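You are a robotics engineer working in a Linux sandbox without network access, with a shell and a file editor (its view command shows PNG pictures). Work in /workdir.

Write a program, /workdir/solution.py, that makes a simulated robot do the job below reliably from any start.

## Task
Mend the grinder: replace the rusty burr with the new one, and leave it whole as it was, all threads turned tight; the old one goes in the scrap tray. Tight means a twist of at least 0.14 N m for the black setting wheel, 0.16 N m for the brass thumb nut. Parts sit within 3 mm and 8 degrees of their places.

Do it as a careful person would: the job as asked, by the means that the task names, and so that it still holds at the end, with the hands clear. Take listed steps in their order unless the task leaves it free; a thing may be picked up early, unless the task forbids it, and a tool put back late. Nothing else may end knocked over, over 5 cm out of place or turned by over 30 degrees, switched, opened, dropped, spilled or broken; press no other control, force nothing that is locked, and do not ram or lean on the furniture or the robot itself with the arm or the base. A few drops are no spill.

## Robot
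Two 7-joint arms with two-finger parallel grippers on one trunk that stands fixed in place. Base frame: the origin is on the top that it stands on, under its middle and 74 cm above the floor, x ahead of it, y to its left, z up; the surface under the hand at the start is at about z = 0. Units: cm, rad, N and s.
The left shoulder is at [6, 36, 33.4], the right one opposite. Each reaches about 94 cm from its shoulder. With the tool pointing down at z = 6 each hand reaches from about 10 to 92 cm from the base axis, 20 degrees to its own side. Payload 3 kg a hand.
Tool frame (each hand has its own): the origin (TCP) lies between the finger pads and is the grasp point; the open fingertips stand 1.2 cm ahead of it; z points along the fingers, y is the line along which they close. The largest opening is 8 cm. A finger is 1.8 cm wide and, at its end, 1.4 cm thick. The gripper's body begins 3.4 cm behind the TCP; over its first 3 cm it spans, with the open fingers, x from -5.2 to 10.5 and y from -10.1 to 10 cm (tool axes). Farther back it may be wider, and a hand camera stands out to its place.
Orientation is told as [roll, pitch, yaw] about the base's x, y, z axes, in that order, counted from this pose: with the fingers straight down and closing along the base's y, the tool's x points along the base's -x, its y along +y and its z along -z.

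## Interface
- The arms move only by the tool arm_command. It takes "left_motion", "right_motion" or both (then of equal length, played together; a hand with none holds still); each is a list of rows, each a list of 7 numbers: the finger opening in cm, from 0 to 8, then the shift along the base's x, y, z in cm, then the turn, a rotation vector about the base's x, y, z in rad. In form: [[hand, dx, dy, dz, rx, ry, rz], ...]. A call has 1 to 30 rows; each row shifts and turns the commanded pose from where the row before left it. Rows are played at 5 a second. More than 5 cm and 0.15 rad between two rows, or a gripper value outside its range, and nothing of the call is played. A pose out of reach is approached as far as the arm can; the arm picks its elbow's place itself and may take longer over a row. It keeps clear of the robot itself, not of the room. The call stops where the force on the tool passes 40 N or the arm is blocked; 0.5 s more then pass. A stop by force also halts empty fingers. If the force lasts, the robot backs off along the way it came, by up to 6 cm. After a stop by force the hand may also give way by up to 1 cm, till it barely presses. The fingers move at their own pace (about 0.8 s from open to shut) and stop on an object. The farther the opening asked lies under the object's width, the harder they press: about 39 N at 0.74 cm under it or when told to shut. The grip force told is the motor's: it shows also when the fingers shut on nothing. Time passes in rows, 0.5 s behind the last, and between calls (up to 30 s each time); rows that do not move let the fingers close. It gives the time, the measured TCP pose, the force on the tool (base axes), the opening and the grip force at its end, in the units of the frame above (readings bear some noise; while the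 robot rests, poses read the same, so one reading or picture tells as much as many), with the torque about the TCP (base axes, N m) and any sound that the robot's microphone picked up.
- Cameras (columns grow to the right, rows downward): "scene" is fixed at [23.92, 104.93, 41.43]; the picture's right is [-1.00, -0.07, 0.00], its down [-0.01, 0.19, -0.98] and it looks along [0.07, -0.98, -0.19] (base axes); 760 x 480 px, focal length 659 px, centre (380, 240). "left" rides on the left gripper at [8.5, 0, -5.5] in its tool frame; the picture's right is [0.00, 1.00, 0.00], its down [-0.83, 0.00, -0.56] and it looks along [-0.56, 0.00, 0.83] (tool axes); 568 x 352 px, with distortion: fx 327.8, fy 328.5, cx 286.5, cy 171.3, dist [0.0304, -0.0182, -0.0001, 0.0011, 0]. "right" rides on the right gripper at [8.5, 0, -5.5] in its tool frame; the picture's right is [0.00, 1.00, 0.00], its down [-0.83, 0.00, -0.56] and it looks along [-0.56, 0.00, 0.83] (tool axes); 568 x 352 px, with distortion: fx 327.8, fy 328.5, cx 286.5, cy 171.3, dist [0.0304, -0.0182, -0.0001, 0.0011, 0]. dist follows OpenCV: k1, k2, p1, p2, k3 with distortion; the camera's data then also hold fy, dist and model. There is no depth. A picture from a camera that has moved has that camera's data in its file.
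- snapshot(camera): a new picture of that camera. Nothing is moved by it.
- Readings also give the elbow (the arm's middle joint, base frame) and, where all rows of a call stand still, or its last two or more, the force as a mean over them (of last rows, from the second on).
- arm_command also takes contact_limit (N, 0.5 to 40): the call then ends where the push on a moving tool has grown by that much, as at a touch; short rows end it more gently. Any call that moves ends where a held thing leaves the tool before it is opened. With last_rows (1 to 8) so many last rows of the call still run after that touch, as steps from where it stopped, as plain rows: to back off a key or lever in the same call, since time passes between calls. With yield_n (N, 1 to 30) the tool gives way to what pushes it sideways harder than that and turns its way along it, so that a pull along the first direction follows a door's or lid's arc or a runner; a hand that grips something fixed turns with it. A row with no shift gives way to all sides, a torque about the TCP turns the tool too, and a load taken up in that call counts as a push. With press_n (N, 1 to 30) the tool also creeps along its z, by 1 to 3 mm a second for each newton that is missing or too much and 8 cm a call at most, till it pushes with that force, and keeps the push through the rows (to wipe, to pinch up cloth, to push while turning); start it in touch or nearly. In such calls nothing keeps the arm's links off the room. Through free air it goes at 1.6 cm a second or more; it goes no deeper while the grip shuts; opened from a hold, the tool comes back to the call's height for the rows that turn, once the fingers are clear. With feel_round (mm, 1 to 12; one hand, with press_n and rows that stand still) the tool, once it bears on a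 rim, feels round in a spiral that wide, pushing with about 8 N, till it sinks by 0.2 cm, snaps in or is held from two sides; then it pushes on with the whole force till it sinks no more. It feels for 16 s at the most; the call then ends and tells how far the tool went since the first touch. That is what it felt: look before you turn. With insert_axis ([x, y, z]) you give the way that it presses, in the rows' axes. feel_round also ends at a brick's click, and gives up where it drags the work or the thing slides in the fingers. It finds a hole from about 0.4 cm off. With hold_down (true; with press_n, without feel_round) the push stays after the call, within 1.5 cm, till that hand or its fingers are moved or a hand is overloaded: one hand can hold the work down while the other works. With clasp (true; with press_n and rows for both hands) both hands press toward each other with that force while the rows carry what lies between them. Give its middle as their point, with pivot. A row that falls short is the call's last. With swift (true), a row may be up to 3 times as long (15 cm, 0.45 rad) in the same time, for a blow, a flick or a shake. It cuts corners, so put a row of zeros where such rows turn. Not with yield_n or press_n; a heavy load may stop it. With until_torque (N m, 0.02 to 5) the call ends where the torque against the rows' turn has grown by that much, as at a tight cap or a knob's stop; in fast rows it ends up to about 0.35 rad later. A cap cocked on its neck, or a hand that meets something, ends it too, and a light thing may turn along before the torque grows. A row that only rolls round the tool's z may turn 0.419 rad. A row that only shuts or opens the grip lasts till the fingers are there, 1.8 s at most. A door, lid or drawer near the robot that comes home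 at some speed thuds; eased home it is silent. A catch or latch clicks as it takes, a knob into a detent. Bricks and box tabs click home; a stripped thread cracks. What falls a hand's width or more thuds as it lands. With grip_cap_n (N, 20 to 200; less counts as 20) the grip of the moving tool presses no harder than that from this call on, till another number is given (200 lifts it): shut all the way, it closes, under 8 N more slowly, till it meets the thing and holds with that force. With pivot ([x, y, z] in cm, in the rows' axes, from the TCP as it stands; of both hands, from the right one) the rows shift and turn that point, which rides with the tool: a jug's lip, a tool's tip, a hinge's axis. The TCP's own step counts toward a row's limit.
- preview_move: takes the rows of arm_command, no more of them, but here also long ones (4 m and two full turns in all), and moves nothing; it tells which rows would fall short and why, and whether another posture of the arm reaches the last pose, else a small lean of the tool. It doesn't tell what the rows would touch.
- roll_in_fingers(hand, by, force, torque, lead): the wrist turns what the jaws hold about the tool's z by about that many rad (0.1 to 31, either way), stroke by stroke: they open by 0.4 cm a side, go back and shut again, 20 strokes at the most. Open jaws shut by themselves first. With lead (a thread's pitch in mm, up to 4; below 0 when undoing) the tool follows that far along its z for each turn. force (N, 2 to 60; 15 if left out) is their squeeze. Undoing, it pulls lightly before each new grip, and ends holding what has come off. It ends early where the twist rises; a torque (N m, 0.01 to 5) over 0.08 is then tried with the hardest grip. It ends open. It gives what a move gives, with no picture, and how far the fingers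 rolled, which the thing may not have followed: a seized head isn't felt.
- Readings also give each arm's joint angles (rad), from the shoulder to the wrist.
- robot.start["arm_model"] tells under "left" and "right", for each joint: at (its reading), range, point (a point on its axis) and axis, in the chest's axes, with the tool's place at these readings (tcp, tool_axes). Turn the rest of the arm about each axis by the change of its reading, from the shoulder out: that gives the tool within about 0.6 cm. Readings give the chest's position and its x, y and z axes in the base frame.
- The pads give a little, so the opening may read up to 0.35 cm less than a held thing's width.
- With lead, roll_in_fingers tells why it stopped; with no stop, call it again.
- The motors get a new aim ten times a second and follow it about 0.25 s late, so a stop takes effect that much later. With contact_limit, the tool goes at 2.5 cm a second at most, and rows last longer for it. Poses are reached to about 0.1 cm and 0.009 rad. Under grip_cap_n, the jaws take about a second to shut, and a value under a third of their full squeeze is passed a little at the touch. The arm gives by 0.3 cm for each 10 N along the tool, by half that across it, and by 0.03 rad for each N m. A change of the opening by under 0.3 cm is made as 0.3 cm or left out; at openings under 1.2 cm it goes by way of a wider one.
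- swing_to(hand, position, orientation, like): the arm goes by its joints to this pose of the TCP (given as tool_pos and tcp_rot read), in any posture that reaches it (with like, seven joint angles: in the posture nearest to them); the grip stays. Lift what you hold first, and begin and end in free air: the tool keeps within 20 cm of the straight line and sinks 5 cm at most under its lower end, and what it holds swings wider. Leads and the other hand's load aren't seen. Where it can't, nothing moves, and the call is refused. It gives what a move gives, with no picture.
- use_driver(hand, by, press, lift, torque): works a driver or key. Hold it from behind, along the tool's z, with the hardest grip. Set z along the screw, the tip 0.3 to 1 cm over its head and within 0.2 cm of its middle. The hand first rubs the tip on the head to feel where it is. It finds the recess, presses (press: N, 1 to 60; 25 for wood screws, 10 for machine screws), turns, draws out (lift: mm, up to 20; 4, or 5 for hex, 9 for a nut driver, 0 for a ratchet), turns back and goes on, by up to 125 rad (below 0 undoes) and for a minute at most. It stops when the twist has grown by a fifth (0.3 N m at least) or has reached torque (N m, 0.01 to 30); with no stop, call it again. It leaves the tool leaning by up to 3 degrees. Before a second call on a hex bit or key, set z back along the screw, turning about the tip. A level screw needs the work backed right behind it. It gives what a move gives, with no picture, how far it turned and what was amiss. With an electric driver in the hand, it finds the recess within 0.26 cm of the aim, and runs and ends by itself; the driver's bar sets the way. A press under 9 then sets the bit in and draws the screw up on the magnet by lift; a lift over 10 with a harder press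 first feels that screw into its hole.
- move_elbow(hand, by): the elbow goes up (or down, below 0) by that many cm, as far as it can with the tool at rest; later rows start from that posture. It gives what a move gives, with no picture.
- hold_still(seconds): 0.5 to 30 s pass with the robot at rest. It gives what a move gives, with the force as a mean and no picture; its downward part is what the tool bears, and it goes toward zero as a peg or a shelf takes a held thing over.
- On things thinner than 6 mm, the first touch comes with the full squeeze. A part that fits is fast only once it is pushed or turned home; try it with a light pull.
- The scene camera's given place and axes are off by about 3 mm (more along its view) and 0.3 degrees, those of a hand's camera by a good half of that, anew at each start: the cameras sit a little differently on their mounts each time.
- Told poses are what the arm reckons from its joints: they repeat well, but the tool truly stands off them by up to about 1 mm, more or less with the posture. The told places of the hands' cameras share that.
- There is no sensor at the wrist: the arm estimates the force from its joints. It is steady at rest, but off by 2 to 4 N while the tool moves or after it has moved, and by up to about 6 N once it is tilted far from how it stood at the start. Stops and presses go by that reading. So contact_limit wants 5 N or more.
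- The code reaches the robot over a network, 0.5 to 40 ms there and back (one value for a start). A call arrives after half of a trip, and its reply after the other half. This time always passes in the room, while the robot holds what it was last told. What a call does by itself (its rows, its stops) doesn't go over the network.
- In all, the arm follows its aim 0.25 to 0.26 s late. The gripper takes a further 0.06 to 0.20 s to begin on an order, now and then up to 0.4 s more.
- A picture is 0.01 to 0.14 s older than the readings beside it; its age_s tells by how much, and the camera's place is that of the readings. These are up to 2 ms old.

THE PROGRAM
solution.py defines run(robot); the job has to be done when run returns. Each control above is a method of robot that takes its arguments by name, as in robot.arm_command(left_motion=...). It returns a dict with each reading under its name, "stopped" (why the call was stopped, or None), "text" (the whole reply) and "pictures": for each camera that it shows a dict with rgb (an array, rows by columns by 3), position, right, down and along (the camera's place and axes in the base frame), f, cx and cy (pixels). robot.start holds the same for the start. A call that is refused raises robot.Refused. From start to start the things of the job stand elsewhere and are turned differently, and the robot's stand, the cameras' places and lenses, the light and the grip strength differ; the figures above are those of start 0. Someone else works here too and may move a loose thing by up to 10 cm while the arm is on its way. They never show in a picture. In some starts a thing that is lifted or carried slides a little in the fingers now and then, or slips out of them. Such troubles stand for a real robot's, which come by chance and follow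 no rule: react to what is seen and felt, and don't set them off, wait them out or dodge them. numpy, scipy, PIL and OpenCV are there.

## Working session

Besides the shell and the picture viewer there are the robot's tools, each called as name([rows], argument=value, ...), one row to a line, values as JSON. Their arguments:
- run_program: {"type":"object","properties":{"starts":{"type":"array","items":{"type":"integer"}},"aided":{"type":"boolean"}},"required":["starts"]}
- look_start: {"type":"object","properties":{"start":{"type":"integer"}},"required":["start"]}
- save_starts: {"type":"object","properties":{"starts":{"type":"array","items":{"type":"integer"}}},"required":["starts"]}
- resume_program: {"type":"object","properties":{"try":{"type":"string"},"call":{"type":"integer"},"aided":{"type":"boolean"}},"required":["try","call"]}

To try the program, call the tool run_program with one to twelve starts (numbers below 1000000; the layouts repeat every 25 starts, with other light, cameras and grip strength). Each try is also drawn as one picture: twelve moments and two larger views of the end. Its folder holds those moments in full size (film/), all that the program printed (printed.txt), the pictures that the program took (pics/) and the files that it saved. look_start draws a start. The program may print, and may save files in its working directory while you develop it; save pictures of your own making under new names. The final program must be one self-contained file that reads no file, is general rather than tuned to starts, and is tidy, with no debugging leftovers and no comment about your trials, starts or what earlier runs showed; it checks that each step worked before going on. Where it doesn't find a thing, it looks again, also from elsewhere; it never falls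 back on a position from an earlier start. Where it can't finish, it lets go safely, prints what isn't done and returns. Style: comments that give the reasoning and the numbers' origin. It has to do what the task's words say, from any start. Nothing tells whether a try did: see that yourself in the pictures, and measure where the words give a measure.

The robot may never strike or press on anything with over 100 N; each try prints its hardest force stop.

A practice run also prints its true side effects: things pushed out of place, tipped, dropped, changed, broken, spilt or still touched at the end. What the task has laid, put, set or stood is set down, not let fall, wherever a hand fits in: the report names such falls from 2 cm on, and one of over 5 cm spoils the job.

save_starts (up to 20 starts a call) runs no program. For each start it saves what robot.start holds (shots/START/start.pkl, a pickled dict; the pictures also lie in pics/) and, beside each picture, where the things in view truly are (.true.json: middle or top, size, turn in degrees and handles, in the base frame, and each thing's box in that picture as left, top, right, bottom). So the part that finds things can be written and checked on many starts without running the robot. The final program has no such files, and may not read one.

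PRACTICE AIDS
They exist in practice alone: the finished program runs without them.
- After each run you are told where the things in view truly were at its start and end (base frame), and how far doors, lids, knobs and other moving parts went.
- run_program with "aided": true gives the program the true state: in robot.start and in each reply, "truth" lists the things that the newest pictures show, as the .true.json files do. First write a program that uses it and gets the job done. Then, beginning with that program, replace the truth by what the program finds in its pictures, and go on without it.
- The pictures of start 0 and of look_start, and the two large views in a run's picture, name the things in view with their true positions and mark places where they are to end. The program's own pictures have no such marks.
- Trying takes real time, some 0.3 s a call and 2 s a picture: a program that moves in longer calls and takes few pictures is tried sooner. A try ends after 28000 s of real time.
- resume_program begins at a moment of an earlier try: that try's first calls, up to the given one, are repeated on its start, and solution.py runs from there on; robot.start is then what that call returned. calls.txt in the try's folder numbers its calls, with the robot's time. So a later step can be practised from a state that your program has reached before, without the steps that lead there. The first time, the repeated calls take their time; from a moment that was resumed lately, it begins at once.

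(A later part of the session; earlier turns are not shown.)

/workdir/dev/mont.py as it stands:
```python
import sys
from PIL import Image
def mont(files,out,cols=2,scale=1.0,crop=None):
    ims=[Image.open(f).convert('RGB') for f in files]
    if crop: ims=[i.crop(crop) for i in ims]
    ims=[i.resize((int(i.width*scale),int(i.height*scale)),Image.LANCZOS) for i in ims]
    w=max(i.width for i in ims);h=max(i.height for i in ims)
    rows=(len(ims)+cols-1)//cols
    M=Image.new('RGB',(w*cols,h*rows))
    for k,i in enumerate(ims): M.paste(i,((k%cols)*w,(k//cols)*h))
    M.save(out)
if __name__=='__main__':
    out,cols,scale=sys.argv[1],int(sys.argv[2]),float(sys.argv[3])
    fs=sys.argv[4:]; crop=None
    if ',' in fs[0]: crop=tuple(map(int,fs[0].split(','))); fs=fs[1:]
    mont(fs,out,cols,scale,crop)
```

View /workdir/v/a.png

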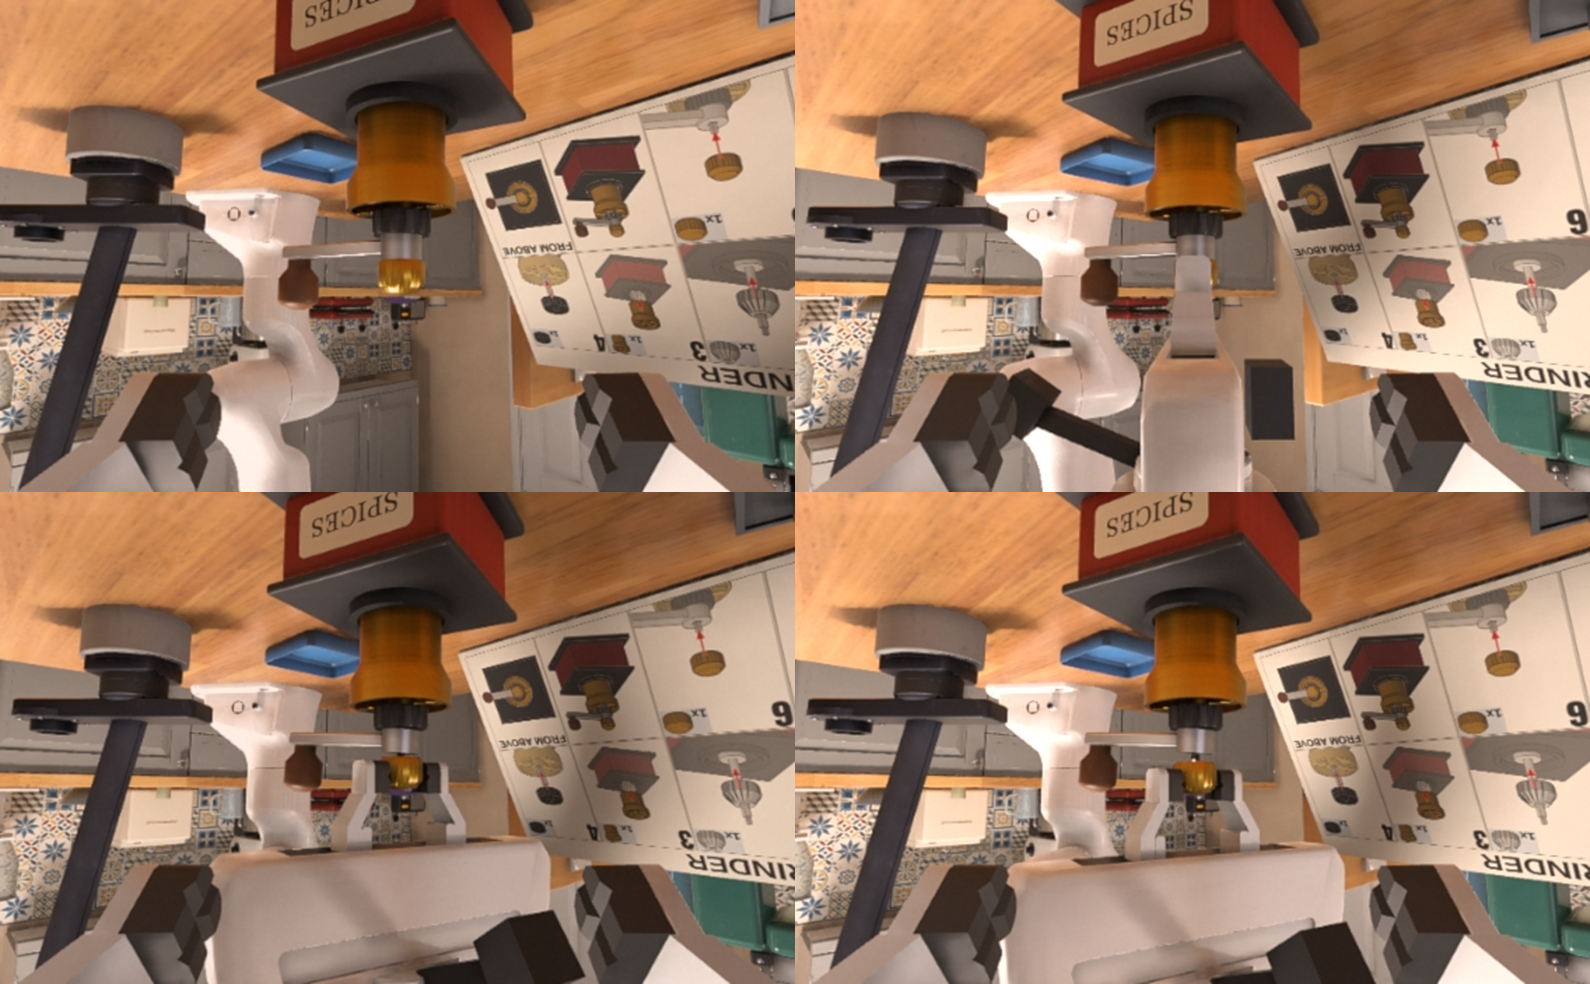

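```bash
cd /workdir
cat > dev/base0.py <<'EOF'
import numpy as np, time, pickle
from scipy.spatial.transform import Rotation as Rot
R0 = np.diag([-1.0, 1.0, -1.0])
def Rz(a): return Rot.from_rotvec([0,0,a]).as_matrix()
def Ry(a): return Rot.from_rotvec([0,a,0]).as_matrix()
def Rx(a): return Rot.from_rotvec([a,0,0]).as_matrix()
class Bot:
    def __init__(s, robot):
        s.r = robot; s.last = robot.start
        if 'left_width' not in s.last: s.last=robot.hold_still(seconds=0.5)
        s.grip = {h: (0.0 if s.last[h+'_grasp_force']>5 else min(8.0, s.last[h+'_width'])) for h in ('left','right')}
        s.cmd = {h: s.pose(h) for h in ('left','right')}
    def pose(s, h):
        return np.array(s.last[h+'_tool_pos']), Rot.from_euler('xyz', s.last[h+'_tcp_rot']).as_matrix() @ R0
    def show(s, tag, h, q=False):
        l=s.last
        print(tag, 't',l['time_s'],'p',l[h+'_tool_pos'],'r',l[h+'_tcp_rot'],'F',l[h+'_ft_force'],'M',l[h+'_moment'],'w',l[h+'_width'],'g',l[h+'_grasp_force'],l[h+'_joint angles'] if q else '',l.get('stopped') or '', extra(l) or '')
    def rows(s,h,rows,**kw):
        p,R=s.cmd[h]
        for r in rows:
            p=p+np.array(r[1:4]); R=Rot.from_rotvec(r[4:]).as_matrix()@R
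        s.grip[h]=rows[-1][0]
        s.last = s.r.arm_command(**{h+'_motion': [[float(x) for x in r] for r in rows]}, **kw)
        s.cmd[h]=(p,R)
        if s.last['stopped'] or 'press_n' in kw or 'yield_n' in kw: s.cmd[h]=s.pose(h)
        return s.last
    def move(s, h, p, R=None, grip=None, step=4.0, **kw):
        p0, Ra = s.cmd[h]
        if R is None: R = Ra
        if grip is not None: s.grip[h]=grip
        d = np.array(p,float)-p0; w = Rot.from_matrix(R@Ra.T).as_rotvec()
        n = int(max(1, np.ceil(np.linalg.norm(d)/step), np.ceil(np.linalg.norm(w)/0.14)))
        P=np.diff(np.round(np.outer(np.arange(n+1)/n,d),2),axis=0); W=np.diff(np.round(np.outer(np.arange(n+1)/n,w),3),axis=0)
        rows=[[s.grip[h], *a, *b] for a,b in zip(P,W)]
        while rows:
            s.rows(h,rows[:30],**kw); rows=rows[30:]
            if s.last['stopped']: break
        return s.last
    def up(s,h,dz,**kw): return s.move(h,s.cmd[h][0]+[0,0,dz],**kw)
    def jaw(s,h,w,**kw): return s.rows(h,[[w,0,0,0,0,0,0]],**kw)
    def snap(s, cam): return s.r.snapshot(camera=cam)
def thing(r, name):
    for x in r['truth']:
        if x['name']==name: return x
def extra(r):
    std=('stopped','text','time_s','truth','pictures','chest position','chest axes','arm_model')
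    return {k:v for k,v in r.items() if k not in std and not k.startswith('left_') and not k.startswith('right_') and 'joints allow' not in k}
def tr(r,*names):
    for n in names:
        t=thing(r,n)
        if t: print('   T',n,t.get('centre'),'yaw',t.get('yaw'),'tilt',t.get('tilt'),t.get('foot_top_z'))
EOF
cat > dev/e5.py <<'EOF'
def run(robot):
    b=Bot(robot); h='right'
    g=np.array([27.8,21.3,0]); Z=np.array([0,0,1.0])
    b.cmd[h]=(np.array([27.76,21.3,17.8]),R0)
    b.move(h,g+17.4*Z,R0); b.jaw(h,0,grip_cap_n=25); b.show('shut',h)
    b.up(h,0.4,step=0.2); b.show('pull',h)
    b.up(h,3,step=1); b.show('lift',h); tr(b.snap('left'),'brass thumb nut'); b.snap(h)
    b.up(h,4); b.move(h,[36,5,24]); b.move(h,[36,5,3]); b.move(h,[36,5,1.0],step=0.4,contact_limit=6); b.show('set',h)
    b.snap(h); b.jaw(h,4); b.up(h,4);tr(b.snap(h),'brass thumb nut'); b.up(h,20)
    b.snap('left')
    # crank: close across the arm, camera on the side away from the knob
    yc=np.radians(-150)
    R=Rz(yc+np.pi)@R0
    b.move(h,g+24*Z,R); b.move(h,g+19*Z); b.snap(h)
    b.move(h,g+15.6*Z,step=1,contact_limit=8); b.show('down',h); b.jaw(h,0); b.show('shut',h); tr(b.snap(h),'crank'); b.snap('left')
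    b.up(h,1.2,step=0.3); b.show('pull',h); b.up(h,3,step=1); b.show('lift',h); tr(b.snap('left'),'crank'); b.snap(h)
    b.up(h,4); b.move(h,[30,-3,24]); b.move(h,[30,-3,4]); b.move(h,[30,-3,1.0],step=0.4,contact_limit=6); b.show('set',h); tr(b.snap(h),'crank')
    b.jaw(h,4); b.up(h,4);tr(b.snap(h),'crank'); b.up(h,20)
    b.snap('left')
    b.move(h,g+24*Z,R0,grip=4.2); b.move(h,g+18*Z); b.snap(h)
    b.move(h,g+14.35*Z,step=1,contact_limit=8); b.show('down',h)
    n=10; a=0.418
    for k in range(3):
        b.jaw(h,0,grip_cap_n=30); b.show('shut',h)
        b.rows(h,[[0,0,0,0.01*(i%2),0,0,a] for i in range(n)]); b.show('turn',h)
        r=b.snap('left'); tr(r,'black setting wheel')
        b.rows(h,[[4.0,0,0,0,0,0,0]]+[[4.0,0,0,0,0,0,-a]]*n)
EOF
cat dev/base0.py dev/e5.py > solution.py
```

```text
(no output)
```

resume_program(try="006_start0", call=41, aided=true)

```text
start 0: the program ran to its end; ended at 136 s after 53 calls; force stops 0; side effects: none; picture: runs/007_start0/film.png
truly, at the start (base frame, cm): grinder body middle [27.8, 21.3, 8.3], turned -150.0 degrees; new burr middle [52.1, 23.2, 1.9], turned -162.0 degrees; brass hopper middle [27.8, 21.3, 10.0], turned -150.0 degrees; crank middle [24.7, 19.5, 16.3], turned -150.0 degrees; black setting wheel middle [27.8, 21.3, 13.7], turned -150.0 degrees; brass thumb nut middle [27.8, 21.3, 16.4], turned -150.0 degrees; scrap top [18.2, -8.4, 0.4], turned -134.0 degrees; spice grinder leaflet middle [56.0, 0.4, 13.3], turned -130.0 degrees; coffee maker lid middle [78.6, -11.9, 39.9], turned to -0.0 degrees (shut 0.0, open 85.0); capsule coffee maker middle [73.5, -16.9, 28.5], turned 135.0 degrees; coffee maker water tank middle [66.6, -23.9, 27.7], turned 135.0 degrees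; spares board middle [51.2, 25.5, 0.5], turned -144.0 degrees
truly, at the end (base frame, cm): grinder body middle [27.8, 21.3, 8.3], turned -150.0 degrees; new burr middle [52.1, 23.2, 1.9], turned -162.0 degrees; brass hopper middle [27.8, 21.3, 10.0], turned -150.0 degrees; crank middle [27.1, -4.4, 3.1], turned -150.0 degrees; black setting wheel middle [27.8, 21.3, 13.9], turned -151.0 degrees; brass thumb nut middle [36.0, 5.0, 0.9], turned 88.0 degrees; rusty burr middle [27.8, 21.3, 9.0], turned -150.0 degrees; scrap top [18.1, -8.4, 0.4], turned -134.0 degrees; spares board middle [51.2, 25.5, 0.5], turned -144.0 degrees; scrap tray middle [18.1, -8.4, 1.1], turned -134.0 degrees; spice grinder leaflet middle [56.0, 0.4, 13.3], turned -130.0 degrees
truly, parts that move: coffee maker lid turns from 0 (shut) to 85 (open) degrees: -0 at the start, -0 to -0 on the way, -0 at the end
s on the row's line, as far along as the tool got {'stopped in row 5 (right hand)': "the force on the tool changed by as much as was asked; the commanded pose now lies on the row's line, as far along as the tool got"}
   T brass thumb nut [36.0, 5.0, 0.9] yaw 88.0 tilt 0 [0.0, 1.7]
down t 96.6 p [27.84, 21.31, 15.59] r [-0.002, 0.0, 0.522] F [-0.1, 0.0, 0.8] M [0.06, 0.07, -0.05] w 4.03 g 0.1   
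shut t 98.2 p [27.85, 21.3, 15.59] r [-0.002, -0.001, 0.52] F [0.3, -0.1, 0.8] M [0.08, 0.14, -0.05] w 2.05 g 23.0   
   T crank [24.6, 19.4, 16.1] yaw -150.0 tilt 3 [13.9, 18.4]
pull t 99.7 p [27.84, 21.33, 16.85] r [-0.001, -0.003, 0.52] F [-0.7, 0.3, -0.6] M [0.04, 0.01, -0.08] w 2.05 g 23.3   
lift t 100.9 p [27.77, 21.34, 19.79] r [-0.001, -0.002, 0.52] F [1.0, -0.5, -1.5] M [0.11, 0.01, -0.06] w 2.05 g 22.8   
   T crank [24.5, 19.5, 20.4] yaw -150.0 tilt 3 [18.1, 22.6]
set t 107.4 p [30.01, -2.95, 1.44] r [-0.001, -0.002, 0.52] F [0.2, 0.4, -0.3] M [0.03, 0.16, -0.03] w 2.05 g 22.6  stopped in row 8 (right hand): the force on the tool changed by as much as was asked; the commanded pose now lies on the row's line, as far along as the tool got {'stopped in row 8 (right hand)': "the force on the tool changed by as much as was asked; the commanded pose now lies on the row's line, as far along as the tool got"}
   T crank [27.2, -4.6, 3.1] yaw -150.0 tilt 15 [0.0, 6.3]
   T crank [27.1, -4.4, 3.1] yaw -150.0 tilt 15 [0.0, 6.3]
down t 115.7 p [27.82, 21.29, 14.33] r [-0.002, -0.002, 0.003] F [0.8, -0.5, 0.1] M [0.24, 0.0, -0.07] w 4.26 g 0.1   
shut t 116.8 p [27.81, 21.29, 14.34] r [0.0, -0.002, 0.002] F [0.8, -0.4, 0.5] M [0.22, 0.04, -0.07] w 3.08 g 27.0   
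turn t 119.3 p [27.81, 21.3, 14.44] r [-0.002, 0.0, -2.096] F [-0.9, -0.2, 0.6] M [-0.07, -0.04, -0.09] w 3.08 g 27.1   
   T black setting wheel [27.8, 21.3, 13.8] yaw 89.0 tilt 0 [13.1, 14.4]
shut t 123.6 p [27.76, 21.26, 14.37] r [0.0, 0.0, 0.002] F [1.2, -0.1, -0.6] M [0.06, 0.0, -0.06] w 3.08 g 26.9   
turn t 126.2 p [27.82, 21.34, 14.48] r [-0.002, 0.003, -2.1] F [0.0, 0.5, -0.3] M [-0.03, -0.07, 0.08] w 3.08 g 27.4   
   T black setting wheel [27.8, 21.3, 13.8] yaw -31.0 tilt 0 [13.2, 14.5]
shut t 130.5 p [27.77, 21.27, 14.44] r [0.0, 0.003, 0.003] F [0.2, -0.8, -0.4] M [0.1, -0.14, -0.06] w 3.08 g 27.1   
turn t 133.1 p [27.82, 21.33, 14.55] r [-0.002, 0.003, -2.096] F [0.5, -0.4, -0.2] M [-0.02, 0.04, -0.02] w 3.08 g 27.2   
   T black setting wheel [27.8, 21.3, 13.9] yaw -151.0 tilt 0 [13.3, 14.6]
```

```bash
cd /workdir; P=runs/007_start0/pics; ls $P | grep png | tr '\n' ' '; cut -c1-130 runs/007_start0/printed.txt | head -6;  python3 dev/mont.py v/a.png 3 0.9 $(ls $P/*_right.png); python3 - <<'EOF'
import glob
from PIL import Image
fs=sorted(glob.glob('/workdir/runs/007_start0/pics/*_left.png'))
M=Image.new('RGB',(4*400,2*480))
for k,f in enumerate(fs[:8]):
    M.paste(Image.open(f).crop((190,110,340,290)).rotate(180).resize((400,480),Image.LANCZOS),((k%4)*400,(k//4)*480))
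M.save('/workdir/v/b.png')
EOF
```

```text
059_left.png 060_right.png 066_right.png 070_right.png 072_left.png 075_right.png 079_right.png 080_left.png 083_left.png 084_right.png 090_right.png 094_right.png 096_left.png 099_right.png 104_left.png 109_left.png 114_left.png shut t 81.0 p [27.75, 21.32, 17.37] r [0.002, 0.0, -0.002] F [0.4, 0.8, -1.0] M [0.1, -0.02, -0.07] w 2.39 g 22.3   
pull t 81.9 p [27.75, 21.29, 17.79] r [0.002, 0.0, -0.002] F [0.0, 0.5, -1.2] M [-0.05, -0.02, -0.01] w 2.39 g 22.1   
lift t 83.1 p [27.76, 21.32, 20.85] r [0.002, 0.0, -0.002] F [1.1, 0.0, -2.0] M [0.06, 0.08, -0.18] w 2.39 g 22.4   
   T brass thumb nut [27.8, 21.3, 20.4] yaw 88.0 tilt 0 [19.5, 21.2]
set t 89.0 p [35.96, 4.96, 1.3] r [0.002, 0.0, -0.002] F [0.0, -0.5, -0.1] M [0.19, 0.2, -0.11] w 2.39 g 21.8  stopped in row 5 (r
   T brass thumb nut [36.0, 5.0, 0.9] yaw 88.0 tilt 0 [0.0, 1.7]
```

View /workdir/v/a.png

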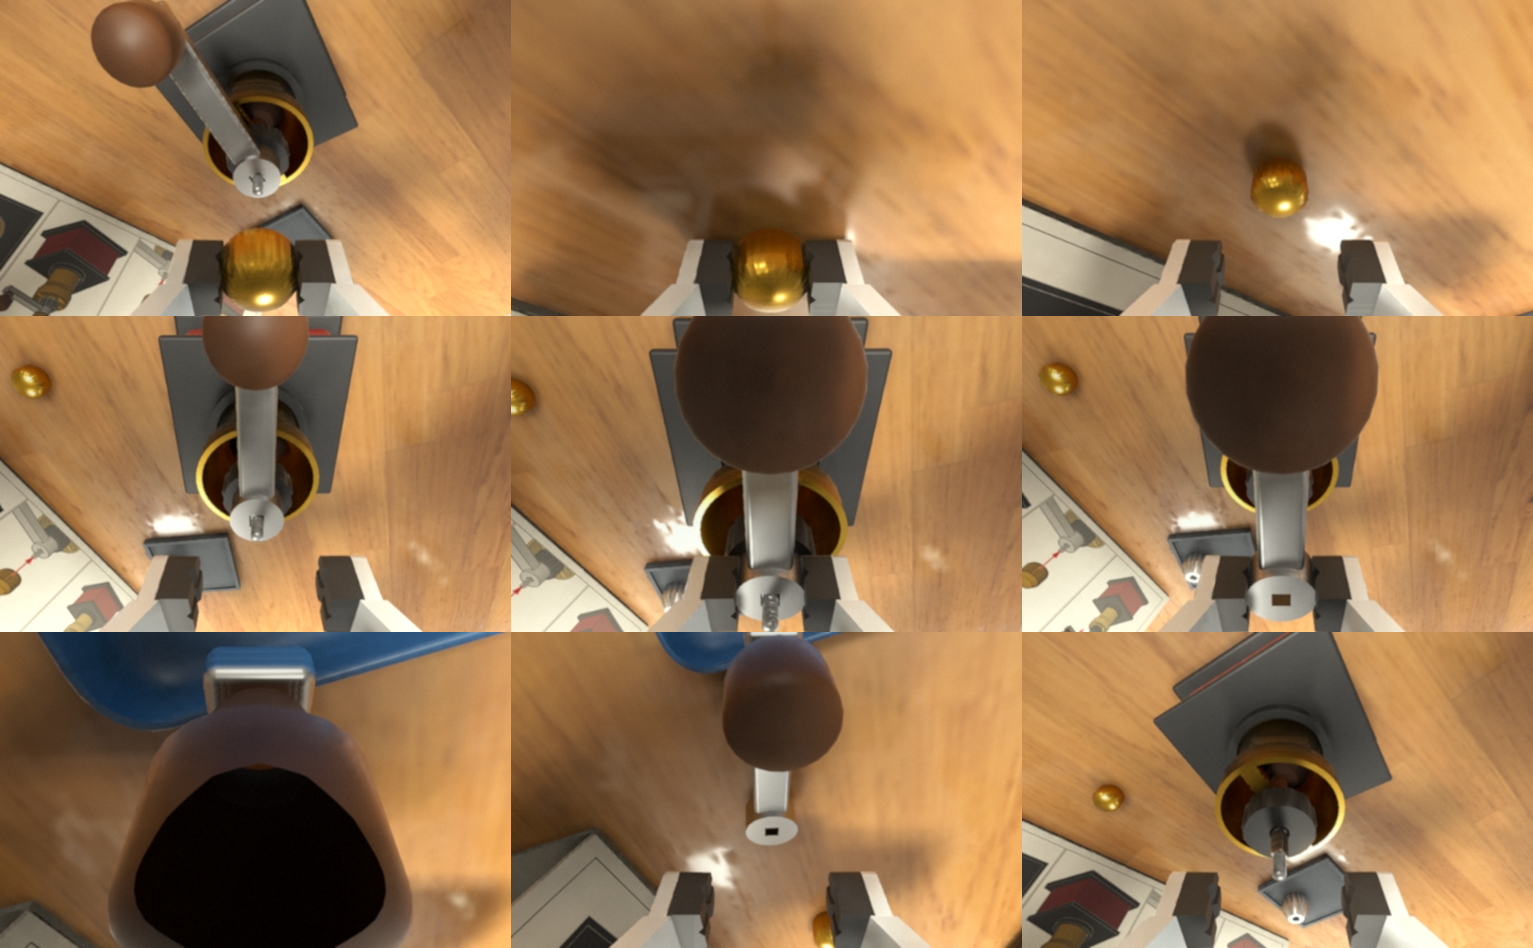

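View /workdir/v/b.png

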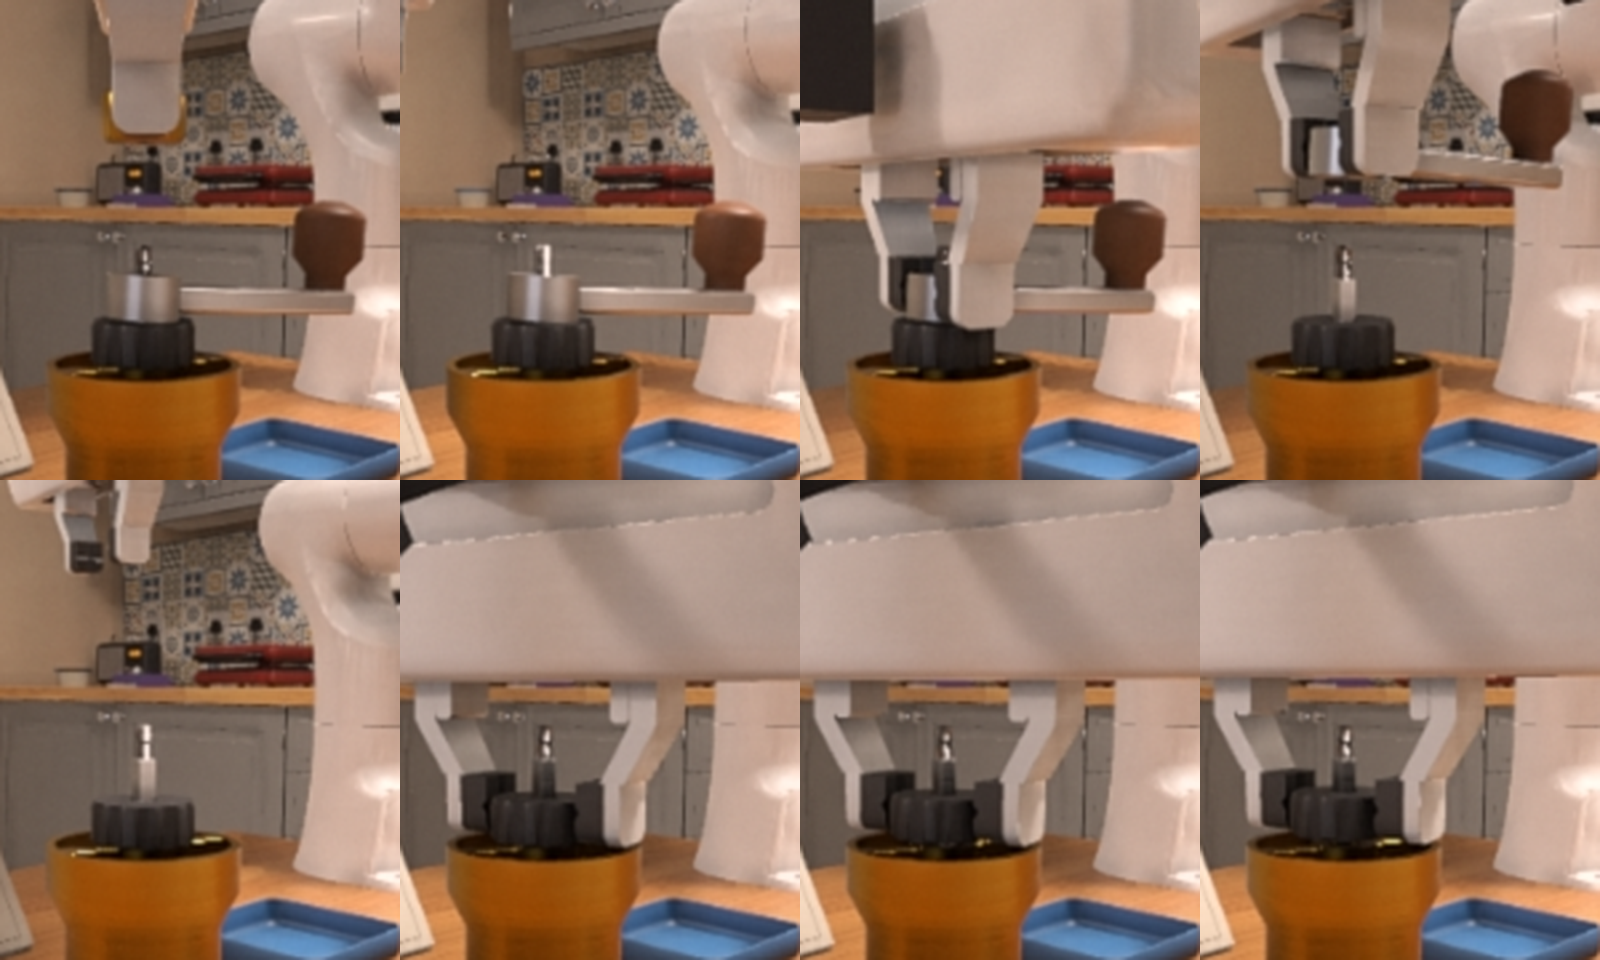

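```bash
cd /workdir; tail -3 runs/007_start0/calls.txt; python3 - <<'EOF'
import re
s=open('/workdir/dev/base0.py').read()
s=s.replace("and 'joints allow' not in k}","and 'joints allow' not in k and not k.startswith('stopped')}").replace("l.get('stopped') or '',","(l.get('stopped') or '')[:75],")
open('/workdir/dev/base0.py','w').write(s)
EOF
cat > dev/e6.py <<'EOF'
def run(robot):
    b=Bot(robot); h='right'
    g=np.array([27.8,21.3,0]); Z=np.array([0,0,1.0])
    b.move(h,g+14.55*Z,R0)
    n=10; a=0.418
    for k in range(9):
        b.jaw(h,0,grip_cap_n=30)
        b.rows(h,[[0,0,0,0.01*(i%5>0),0,0,a] for i in range(n)]); b.show('turn',h)
        if k>=1:
            b.up(h,0.3,step=0.15); b.show('pull',h); F=b.last['right_ft_force'][2]
            if F>-4: break
            b.up(h,-0.3,step=0.15)
        b.rows(h,[[4.0,0,0,0,0,0,0]]+[[4.0,0,0,0,0,0,-a]]*n)
        r=b.snap('left'); tr(r,'black setting wheel','grinder body')
    r=b.snap('left'); tr(r,'black setting wheel')
    b.up(h,5,step=0.5,contact_limit=10); b.show('lift',h); tr(b.snap(h),'black setting wheel','grinder body')
    if b.last['stopped']: return
    b.rows(h,[[0,0,0,0,0,0,-a]]*n)
    b.up(h,4); b.move(h,[42,13,24]); b.move(h,[42,13,3]); b.move(h,[42,13,1.0],step=0.4,contact_limit=6); b.show('set',h)
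    b.jaw(h,4.5); b.up(h,4);tr(b.snap(h),'black setting wheel'); b.up(h,20)
    R=Rz(np.radians(30))@R0
    b.move(h,g+24*Z,R,grip=7.5); b.move(h,g+18*Z); b.snap(h); b.snap('left')
    b.move(h,g+13.6*Z,step=1,contact_limit=8); b.show('down',h); b.jaw(h,0); b.show('shut',h); b.snap(h); b.snap('left')
    b.up(h,11,step=1,contact_limit=10); b.show('lift',h); tr(b.snap(h),'brass hopper','grinder body'); b.snap('left')
    b.up(h,2); b.move(h,[28,6,26]); b.move(h,[28,6,8]); b.move(h,[28,6,6.0],step=0.4,contact_limit=6); b.show('set',h)
    b.jaw(h,7.5); b.up(h,4);tr(b.snap(h),'brass hopper'); b.up(h,20)
    Ro=Rz(-np.pi/2)@Ry(-0.85)@R0
    b.move('left',[27.8,28,19],Ro); b.show('obs','left'); b.snap('left')
    b.move('left',[27.8,38,20.5],Ro)
    b.move(h,g+24*Z,R,grip=5); b.move(h,g+19*Z); b.snap(h)
EOF
cat dev/base0.py dev/e6.py > solution.py
```

```text
92 133.1 s arm_command
93 133.1 s snapshot
94 136.2 s arm_command
```

resume_program(try="007_start0", call=94, aided=true)

```text
start 0: the program ran to its end; ended at 206 s after 57 calls; force stops 0; side effects: none; picture: runs/008_start0/film.png
truly, at the start (base frame, cm): grinder body middle [27.8, 21.3, 8.3], turned -150.0 degrees; new burr middle [52.1, 23.2, 1.9], turned -162.0 degrees; brass hopper middle [27.8, 21.3, 10.0], turned -150.0 degrees; crank middle [24.7, 19.5, 16.3], turned -150.0 degrees; black setting wheel middle [27.8, 21.3, 13.7], turned -150.0 degrees; brass thumb nut middle [27.8, 21.3, 16.4], turned -150.0 degrees; scrap top [18.2, -8.4, 0.4], turned -134.0 degrees; spice grinder leaflet middle [56.0, 0.4, 13.3], turned -130.0 degrees; coffee maker lid middle [78.6, -11.9, 39.9], turned to -0.0 degrees (shut 0.0, open 85.0); capsule coffee maker middle [73.5,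 -16.9, 28.5], turned 135.0 degrees; coffee maker water tank middle [66.6, -23.9, 27.7], turned 135.0 degrees; spares board middle [51.2, 25.5, 0.5], turned -144.0 degrees
truly, at the end (base frame, cm): grinder body middle [27.8, 21.3, 8.3], turned -150.0 degrees; new burr middle [52.1, 23.2, 1.9], turned -162.0 degrees; brass hopper middle [28.1, 6.1, 2.9], turned -150.0 degrees; crank middle [27.1, -4.5, 3.1], turned -150.0 degrees; black setting wheel middle [42.0, 13.0, 0.6], turned -151.0 degrees; brass thumb nut middle [36.0, 5.0, 0.9], turned 88.0 degrees; rusty burr middle [27.8, 21.3, 9.0], turned -150.0 degrees; scrap top [18.1, -8.4, 0.4], turned -134.0 degrees; spares board middle [51.2, 25.5, 0.5], turned -144.0 degrees; spice grinder leaflet middle [56.0, 0.4, 13.3], turned -130.0 degrees; scrap tray middle [18.1, -8.4, 1.1], turned -134.0 degrees
truly, parts that move: coffee maker lid turns from 0 (shut) to 85 (open) degrees: -0 at the start, -0 to -0 on the way, -0 at the end; coffee maker brew button slides from 0 (shut) to 3 (open) mm: -0 at the start, -0 to -0 on the way, -0 at the end
02, -0.16] w 3.08 g 27.1   
pull t 148.2 p [27.8, 21.31, 14.72] r [-0.002, 0.0, -2.099] F [0.4, 2.3, -8.8] M [0.04, -0.03, -0.17] w 3.08 g 27.0   
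   T black setting wheel [27.8, 21.3, 14.1] yaw -32.0 tilt 0 [13.5, 14.7]
   T grinder body [27.8, 21.3, 8.3] yaw -150.0 tilt 0 [0.0, 16.6]
turn t 156.1 p [27.81, 21.27, 14.79] r [-0.002, -0.002, -2.098] F [0.1, -0.1, -1.0] M [0.07, 0.1, -0.07] w 3.08 g 26.9   
pull t 157.2 p [27.81, 21.27, 14.79] r [-0.002, -0.004, -2.099] F [0.6, 1.6, -6.7] M [0.07, 0.07, -0.04] w 3.08 g 26.8   
   T black setting wheel [27.8, 21.3, 14.2] yaw -152.0 tilt 0 [13.5, 14.8]
   T grinder body [27.8, 21.3, 8.3] yaw -150.0 tilt 0 [0.0, 16.6]
turn t 165.2 p [27.76, 21.27, 14.83] r [0.002, 0.004, -2.095] F [1.3, -0.3, -0.1] M [0.18, 0.16, -0.12] w 3.08 g 27.5   
pull t 166.3 p [27.76, 21.28, 15.12] r [0.002, 0.003, -2.098] F [-0.9, -0.4, -0.5] M [0.3, -0.05, -0.02] w 3.08 g 27.1   
   T black setting wheel [27.8, 21.3, 14.5] yaw 88.0 tilt 0 [13.9, 15.2]
lift t 169.0 p [27.81, 21.26, 20.1] r [0.002, 0.003, -2.098] F [0.0, -0.6, -1.3] M [0.13, 0.03, -0.09] w 3.08 g 27.1   
   T black setting wheel [27.8, 21.3, 19.5] yaw 88.0 tilt 0 [18.9, 20.2]
   T grinder body [27.8, 21.3, 8.3] yaw -150.0 tilt 0 [0.0, 16.6]
set t 177.5 p [42.06, 12.98, 1.23] r [0.0, 0.0, 0.003] F [-0.1, -0.2, -0.6] M [-0.04, 0.0, -0.22] w 3.08 g 26.6  stopped in row 5 (right hand): the force on the tool changed by as much as  
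   T black setting wheel [42.0, 13.0, 0.6] yaw -151.0 tilt 0 [0.0, 1.3]
down t 185.5 p [27.74, 21.32, 13.56] r [-0.004, 0.0, 0.524] F [1.2, 0.3, 0.5] M [0.1, 0.2, -0.08] w 7.49 g 0.1   
shut t 187.0 p [27.74, 21.31, 13.55] r [-0.004, 0.0, 0.524] F [1.0, 1.1, 0.5] M [-0.03, 0.15, -0.05] w 5.7 g 28.1   
lift t 192.0 p [27.74, 21.3, 24.56] r [-0.004, 0.0, 0.524] F [0.2, 0.2, -3.7] M [0.09, 0.0, -0.02] w 5.7 g 27.7   
   T brass hopper [27.8, 21.3, 21.0] yaw -150.0 tilt 0 [18.1, 24.0]
   T grinder body [27.8, 21.3, 8.3] yaw -150.0 tilt 0 [0.0, 16.6]
set t 197.5 p [27.98, 6.04, 6.47] r [-0.002, 0.0, 0.523] F [0.7, -0.3, -2.7] M [0.1, 0.04, -0.17] w 5.7 g 28.4  stopped in row 6 (right hand): the force on the tool changed by as much as  
   T brass hopper [28.1, 6.1, 2.9] yaw -150.0 tilt 0 [0.0, 5.9]
obs t 202.1 p [27.76, 33.53, 19.91] r [-0.005, -0.85, -1.569] F [-0.5, 0.7, -2.4] M [-0.19, 0.3, 0.3] w 8.02 g 0.0   {'left hand out of reach, approached as far as the arm can': 'row 2 (row 2: the arm would meet the other arm; short by 2.2 cm and 0.0 rad)'}
```

```bash
cd /workdir; P=runs/008_start0/pics; ls $P | grep png | tr '\n' ' '; cut -c1-130 runs/008_start0/printed.txt | head -7;  python3 dev/mont.py v/a.png 3 0.9 $(ls $P/*_right.png | sed -n '1,9p'); python3 - <<'EOF'
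import glob
from PIL import Image
fs=sorted(glob.glob('/workdir/runs/008_start0/pics/*_left.png'))
M=Image.new('RGB',(4*400,800))
for k,f in enumerate(fs[-4:]):
    M.paste(Image.open(f).crop((225,20,350,270)).rotate(180).resize((400,800),Image.LANCZOS),((k%4)*400,0))
M.save('/workdir/v/b.png')
EOF
```

```text
123_left.png 130_left.png 137_left.png 142_left.png 144_right.png 153_right.png 158_right.png 159_left.png 162_right.png 163_left.png 165_right.png 166_left.png 174_right.png 177_left.png 182_right.png turn t 140.1 p [27.83, 21.29, 14.59] r [-0.002, 0.002, -2.098] F [-0.5, -0.6, -0.8] M [0.11, -0.11, -0.15] w 3.08 g 26.9   
   T black setting wheel [27.8, 21.3, 14.0] yaw 88.0 tilt 0 [13.4, 14.6]
   T grinder body [27.8, 21.3, 8.3] yaw -150.0 tilt 0 [0.0, 16.6]
turn t 147.1 p [27.8, 21.31, 14.72] r [0.0, 0.002, -2.099] F [-0.1, -0.2, -1.1] M [0.03, -0.02, -0.16] w 3.08 g 27.1   
pull t 148.2 p [27.8, 21.31, 14.72] r [-0.002, 0.0, -2.099] F [0.4, 2.3, -8.8] M [0.04, -0.03, -0.17] w 3.08 g 27.0   
   T black setting wheel [27.8, 21.3, 14.1] yaw -32.0 tilt 0 [13.5, 14.7]
   T grinder body [27.8, 21.3, 8.3] yaw -150.0 tilt 0 [0.0, 16.6]
```

View /workdir/v/a.png

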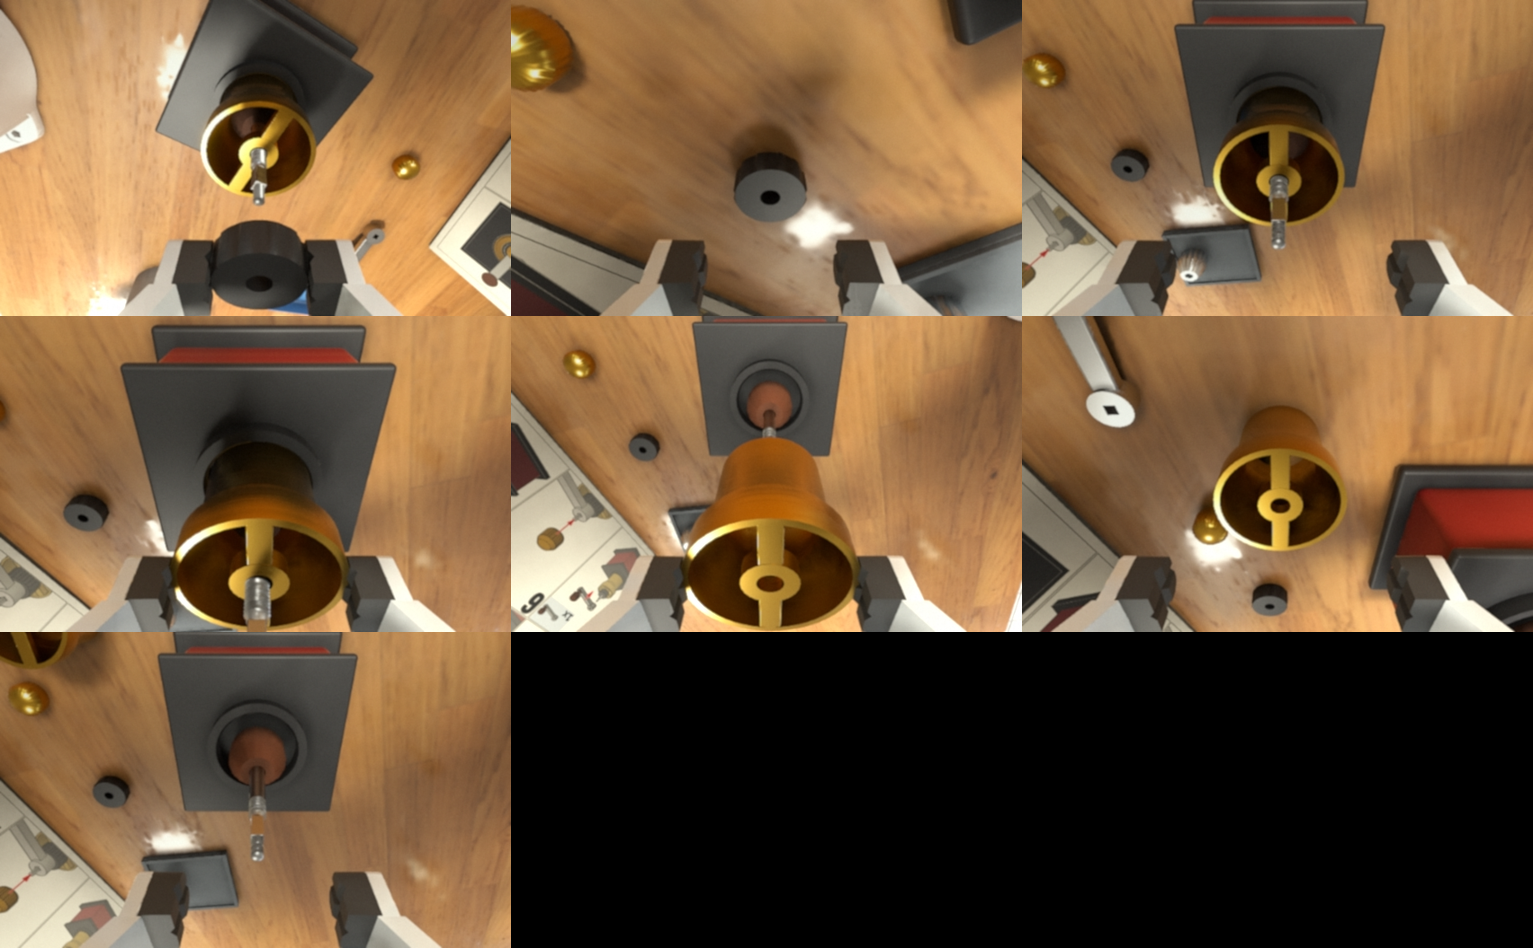

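View /workdir/v/b.png

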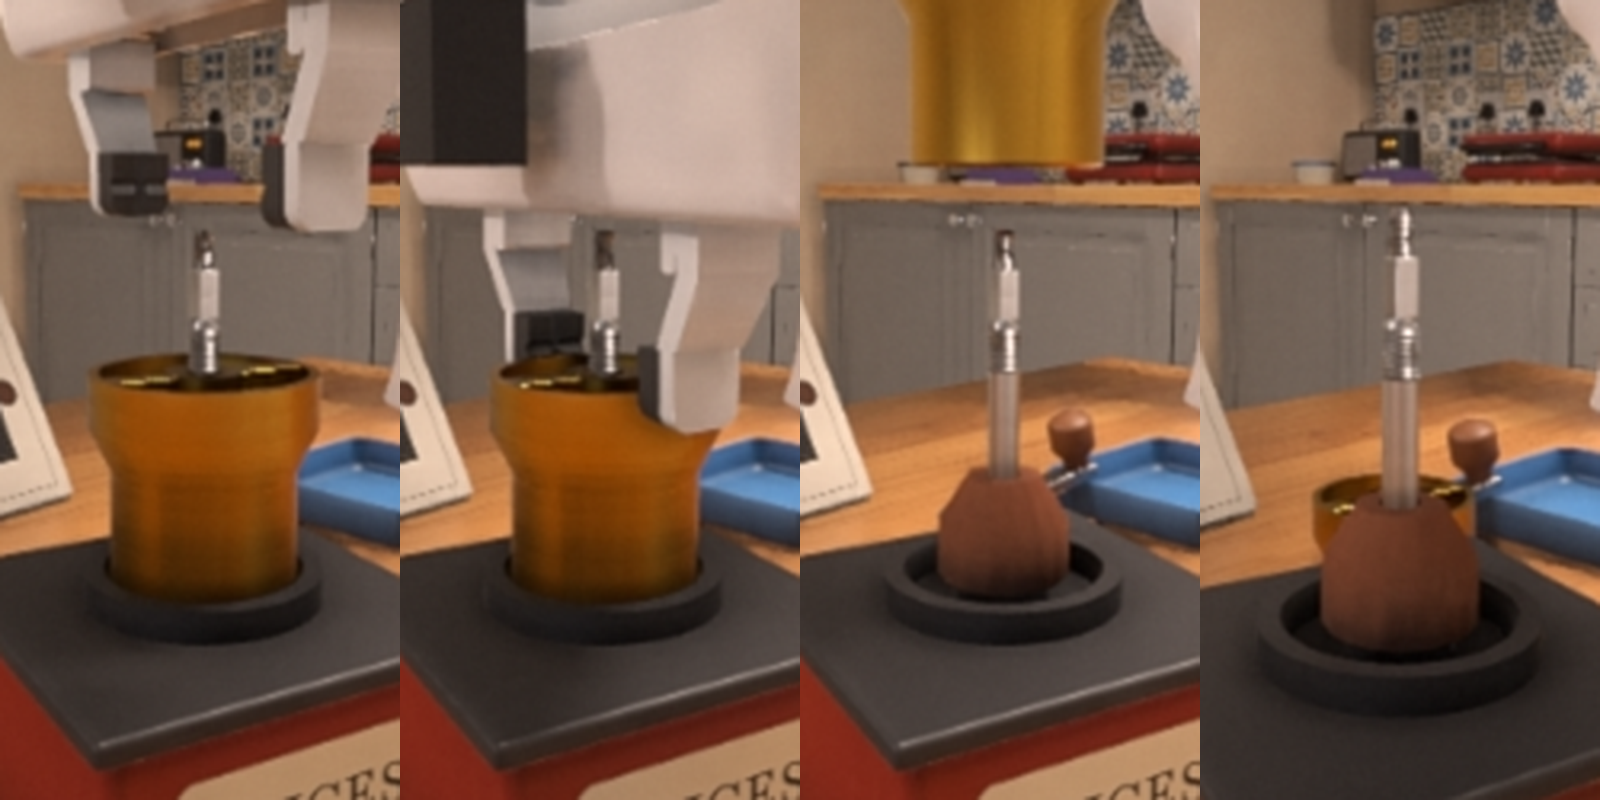

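```bash
cd /workdir; tail -1 runs/008_start0/calls.txt
cat > dev/e7.py <<'EOF'
def run(robot):
    b=Bot(robot); h='right'
    g=np.array([27.8,21.3,0]); Z=np.array([0,0,1.0])
    R=Ry(np.radians(43))@R0
    b.move('left',[27.8,41,17]); 
    b.move(h,g+21*Z,R,grip=5); b.show('over',h,1); b.snap(h); b.snap('left')
    b.move(h,g+9.3*Z,step=1,contact_limit=6); b.show('down',h,1); b.snap(h); b.snap('left')
    if b.last['stopped']: return
    b.jaw(h,0,grip_cap_n=30); b.show('shut',h); tr(b.snap(h),'rusty burr')
    for k in range(3):
        b.up(h,3.5,step=0.5,contact_limit=12); b.show('lift',h); tr(b.snap(h),'rusty burr','grinder body')
        if b.last['stopped']: return
    b.snap('left')
    b.move(h,[38,22,20]); b.move(h,[38,22,4]); b.move(h,[38,22,1],step=0.3,contact_limit=6); b.show('set',h,1); tr(b.snap(h),'rusty burr')
    b.jaw(h,5); b.up(h,5); tr(b.snap(h),'rusty burr'); b.up(h,15)
EOF
cat dev/base0.py dev/e7.py > solution.py
```

```text
151 205.9 s snapshot
```

resume_program(try="008_start0", call=151, aided=true)

```text
start 0: the program ran to its end; ended at 231 s after 24 calls; force stops 0; side effects: none; picture: runs/009_start0/film.png
truly, at the start (base frame, cm): grinder body middle [27.8, 21.3, 8.3], turned -150.0 degrees; new burr middle [52.1, 23.2, 1.9], turned -162.0 degrees; brass hopper middle [27.8, 21.3, 10.0], turned -150.0 degrees; crank middle [24.7, 19.5, 16.3], turned -150.0 degrees; black setting wheel middle [27.8, 21.3, 13.7], turned -150.0 degrees; brass thumb nut middle [27.8, 21.3, 16.4], turned -150.0 degrees; scrap top [18.2, -8.4, 0.4], turned -134.0 degrees; spice grinder leaflet middle [56.0, 0.4, 13.3], turned -130.0 degrees; coffee maker lid middle [78.6, -11.9, 39.9], turned to -0.0 degrees (shut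 0.0, open 85.0); capsule coffee maker middle [73.5, -16.9, 28.5], turned 135.0 degrees; coffee maker water tank middle [66.6, -23.9, 27.7], turned 135.0 degrees; spares board middle [51.2, 25.5, 0.5], turned -144.0 degrees
truly, at the end (base frame, cm): grinder body middle [27.8, 21.3, 8.3], turned -150.0 degrees; new burr middle [52.1, 23.2, 1.9], turned -162.0 degrees; brass hopper middle [28.1, 6.1, 2.9], turned -150.0 degrees; crank middle [27.1, -4.5, 3.1], turned -150.0 degrees; black setting wheel middle [42.0, 13.0, 0.6], turned -151.0 degrees; brass thumb nut middle [36.0, 5.0, 0.9], turned 88.0 degrees; rusty burr middle [38.0, 22.0, 1.3], turned -150.0 degrees; spares board middle [51.2, 25.5, 0.5], turned -144.0 degrees; spice grinder leaflet middle [56.0, 0.4, 13.3], turned -130.0 degrees; scrap tray middle [18.1, -8.4, 1.1], turned -134.0 degrees
truly, parts that move: coffee maker lid turns from 0 (shut) to 85 (open) degrees: -0 at the start, -0 to -0 on the way, -0 at the end; coffee maker brew button slides from 0 (shut) to 3 (open) mm: -0 at the start, -0 to -0 on the way, -0 at the end
over t 208.8 p [27.79, 21.27, 21.15] r [-0.002, 0.749, 0.002] F [-0.1, 0.8, 0.6] M [0.0, 0.28, 0.03] w 4.98 g 0.1 [0.531, 0.644, 0.607, 1.646, 0.314, 1.33, 0.967]  
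down t 214.1 p [27.82, 21.27, 9.41] r [0.0, 0.749, 0.003] F [0.4, 0.5, 1.5] M [0.0, 0.16, -0.15] w 4.98 g 0.1 [0.586, 0.834, 0.543, 1.648, 0.264, 1.161, 0.895]  
shut t 215.9 p [27.82, 21.26, 9.41] r [-0.002, 0.749, 0.002] F [-0.2, 0.4, 1.0] M [-0.04, 0.16, -0.13] w 3.27 g 27.4   
   T rusty burr [27.8, 21.3, 9.0] yaw -150.0 tilt 0 [7.7, 10.3]
lift t 217.8 p [27.84, 21.28, 12.92] r [0.0, 0.749, 0.002] F [-0.4, 1.2, -1.9] M [-0.09, 0.29, -0.11] w 3.27 g 28.4   
   T rusty burr [27.9, 21.3, 12.5] yaw -150.0 tilt 0 [11.2, 13.8]
   T grinder body [27.8, 21.3, 8.3] yaw -150.0 tilt 0 [0.0, 16.6]
lift t 219.8 p [27.84, 21.26, 16.37] r [0.0, 0.749, 0.002] F [-0.6, 0.8, -1.4] M [0.12, 0.09, -0.07] w 3.27 g 27.6   
   T rusty burr [27.9, 21.3, 16.0] yaw -150.0 tilt 0 [14.7, 17.3]
   T grinder body [27.8, 21.3, 8.3] yaw -150.0 tilt 0 [0.0, 16.6]
lift t 221.8 p [27.82, 21.28, 19.82] r [0.0, 0.749, 0.002] F [-0.2, 1.3, -0.1] M [0.06, 0.14, -0.07] w 3.27 g 28.3   
   T rusty burr [27.8, 21.3, 19.4] yaw -150.0 tilt 0 [18.1, 20.7]
   T grinder body [27.8, 21.3, 8.3] yaw -150.0 tilt 0 [0.0, 16.6]
set t 227.5 p [38.05, 22.07, 1.68] r [0.0, 0.749, 0.002] F [0.7, 1.1, -0.4] M [0.0, 0.22, 0.01] w 3.27 g 27.3 [0.628, 1.169, 0.438, 1.171, 0.171, 1.34, 0.831] stopped in row 11 (right hand): the force on the tool changed by as much as 
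   T rusty burr [38.1, 22.1, 1.3] yaw -150.0 tilt 0 [0.0, 2.6]
   T rusty burr [38.0, 22.0, 1.3] yaw -150.0 tilt 0 [0.0, 2.6]
```

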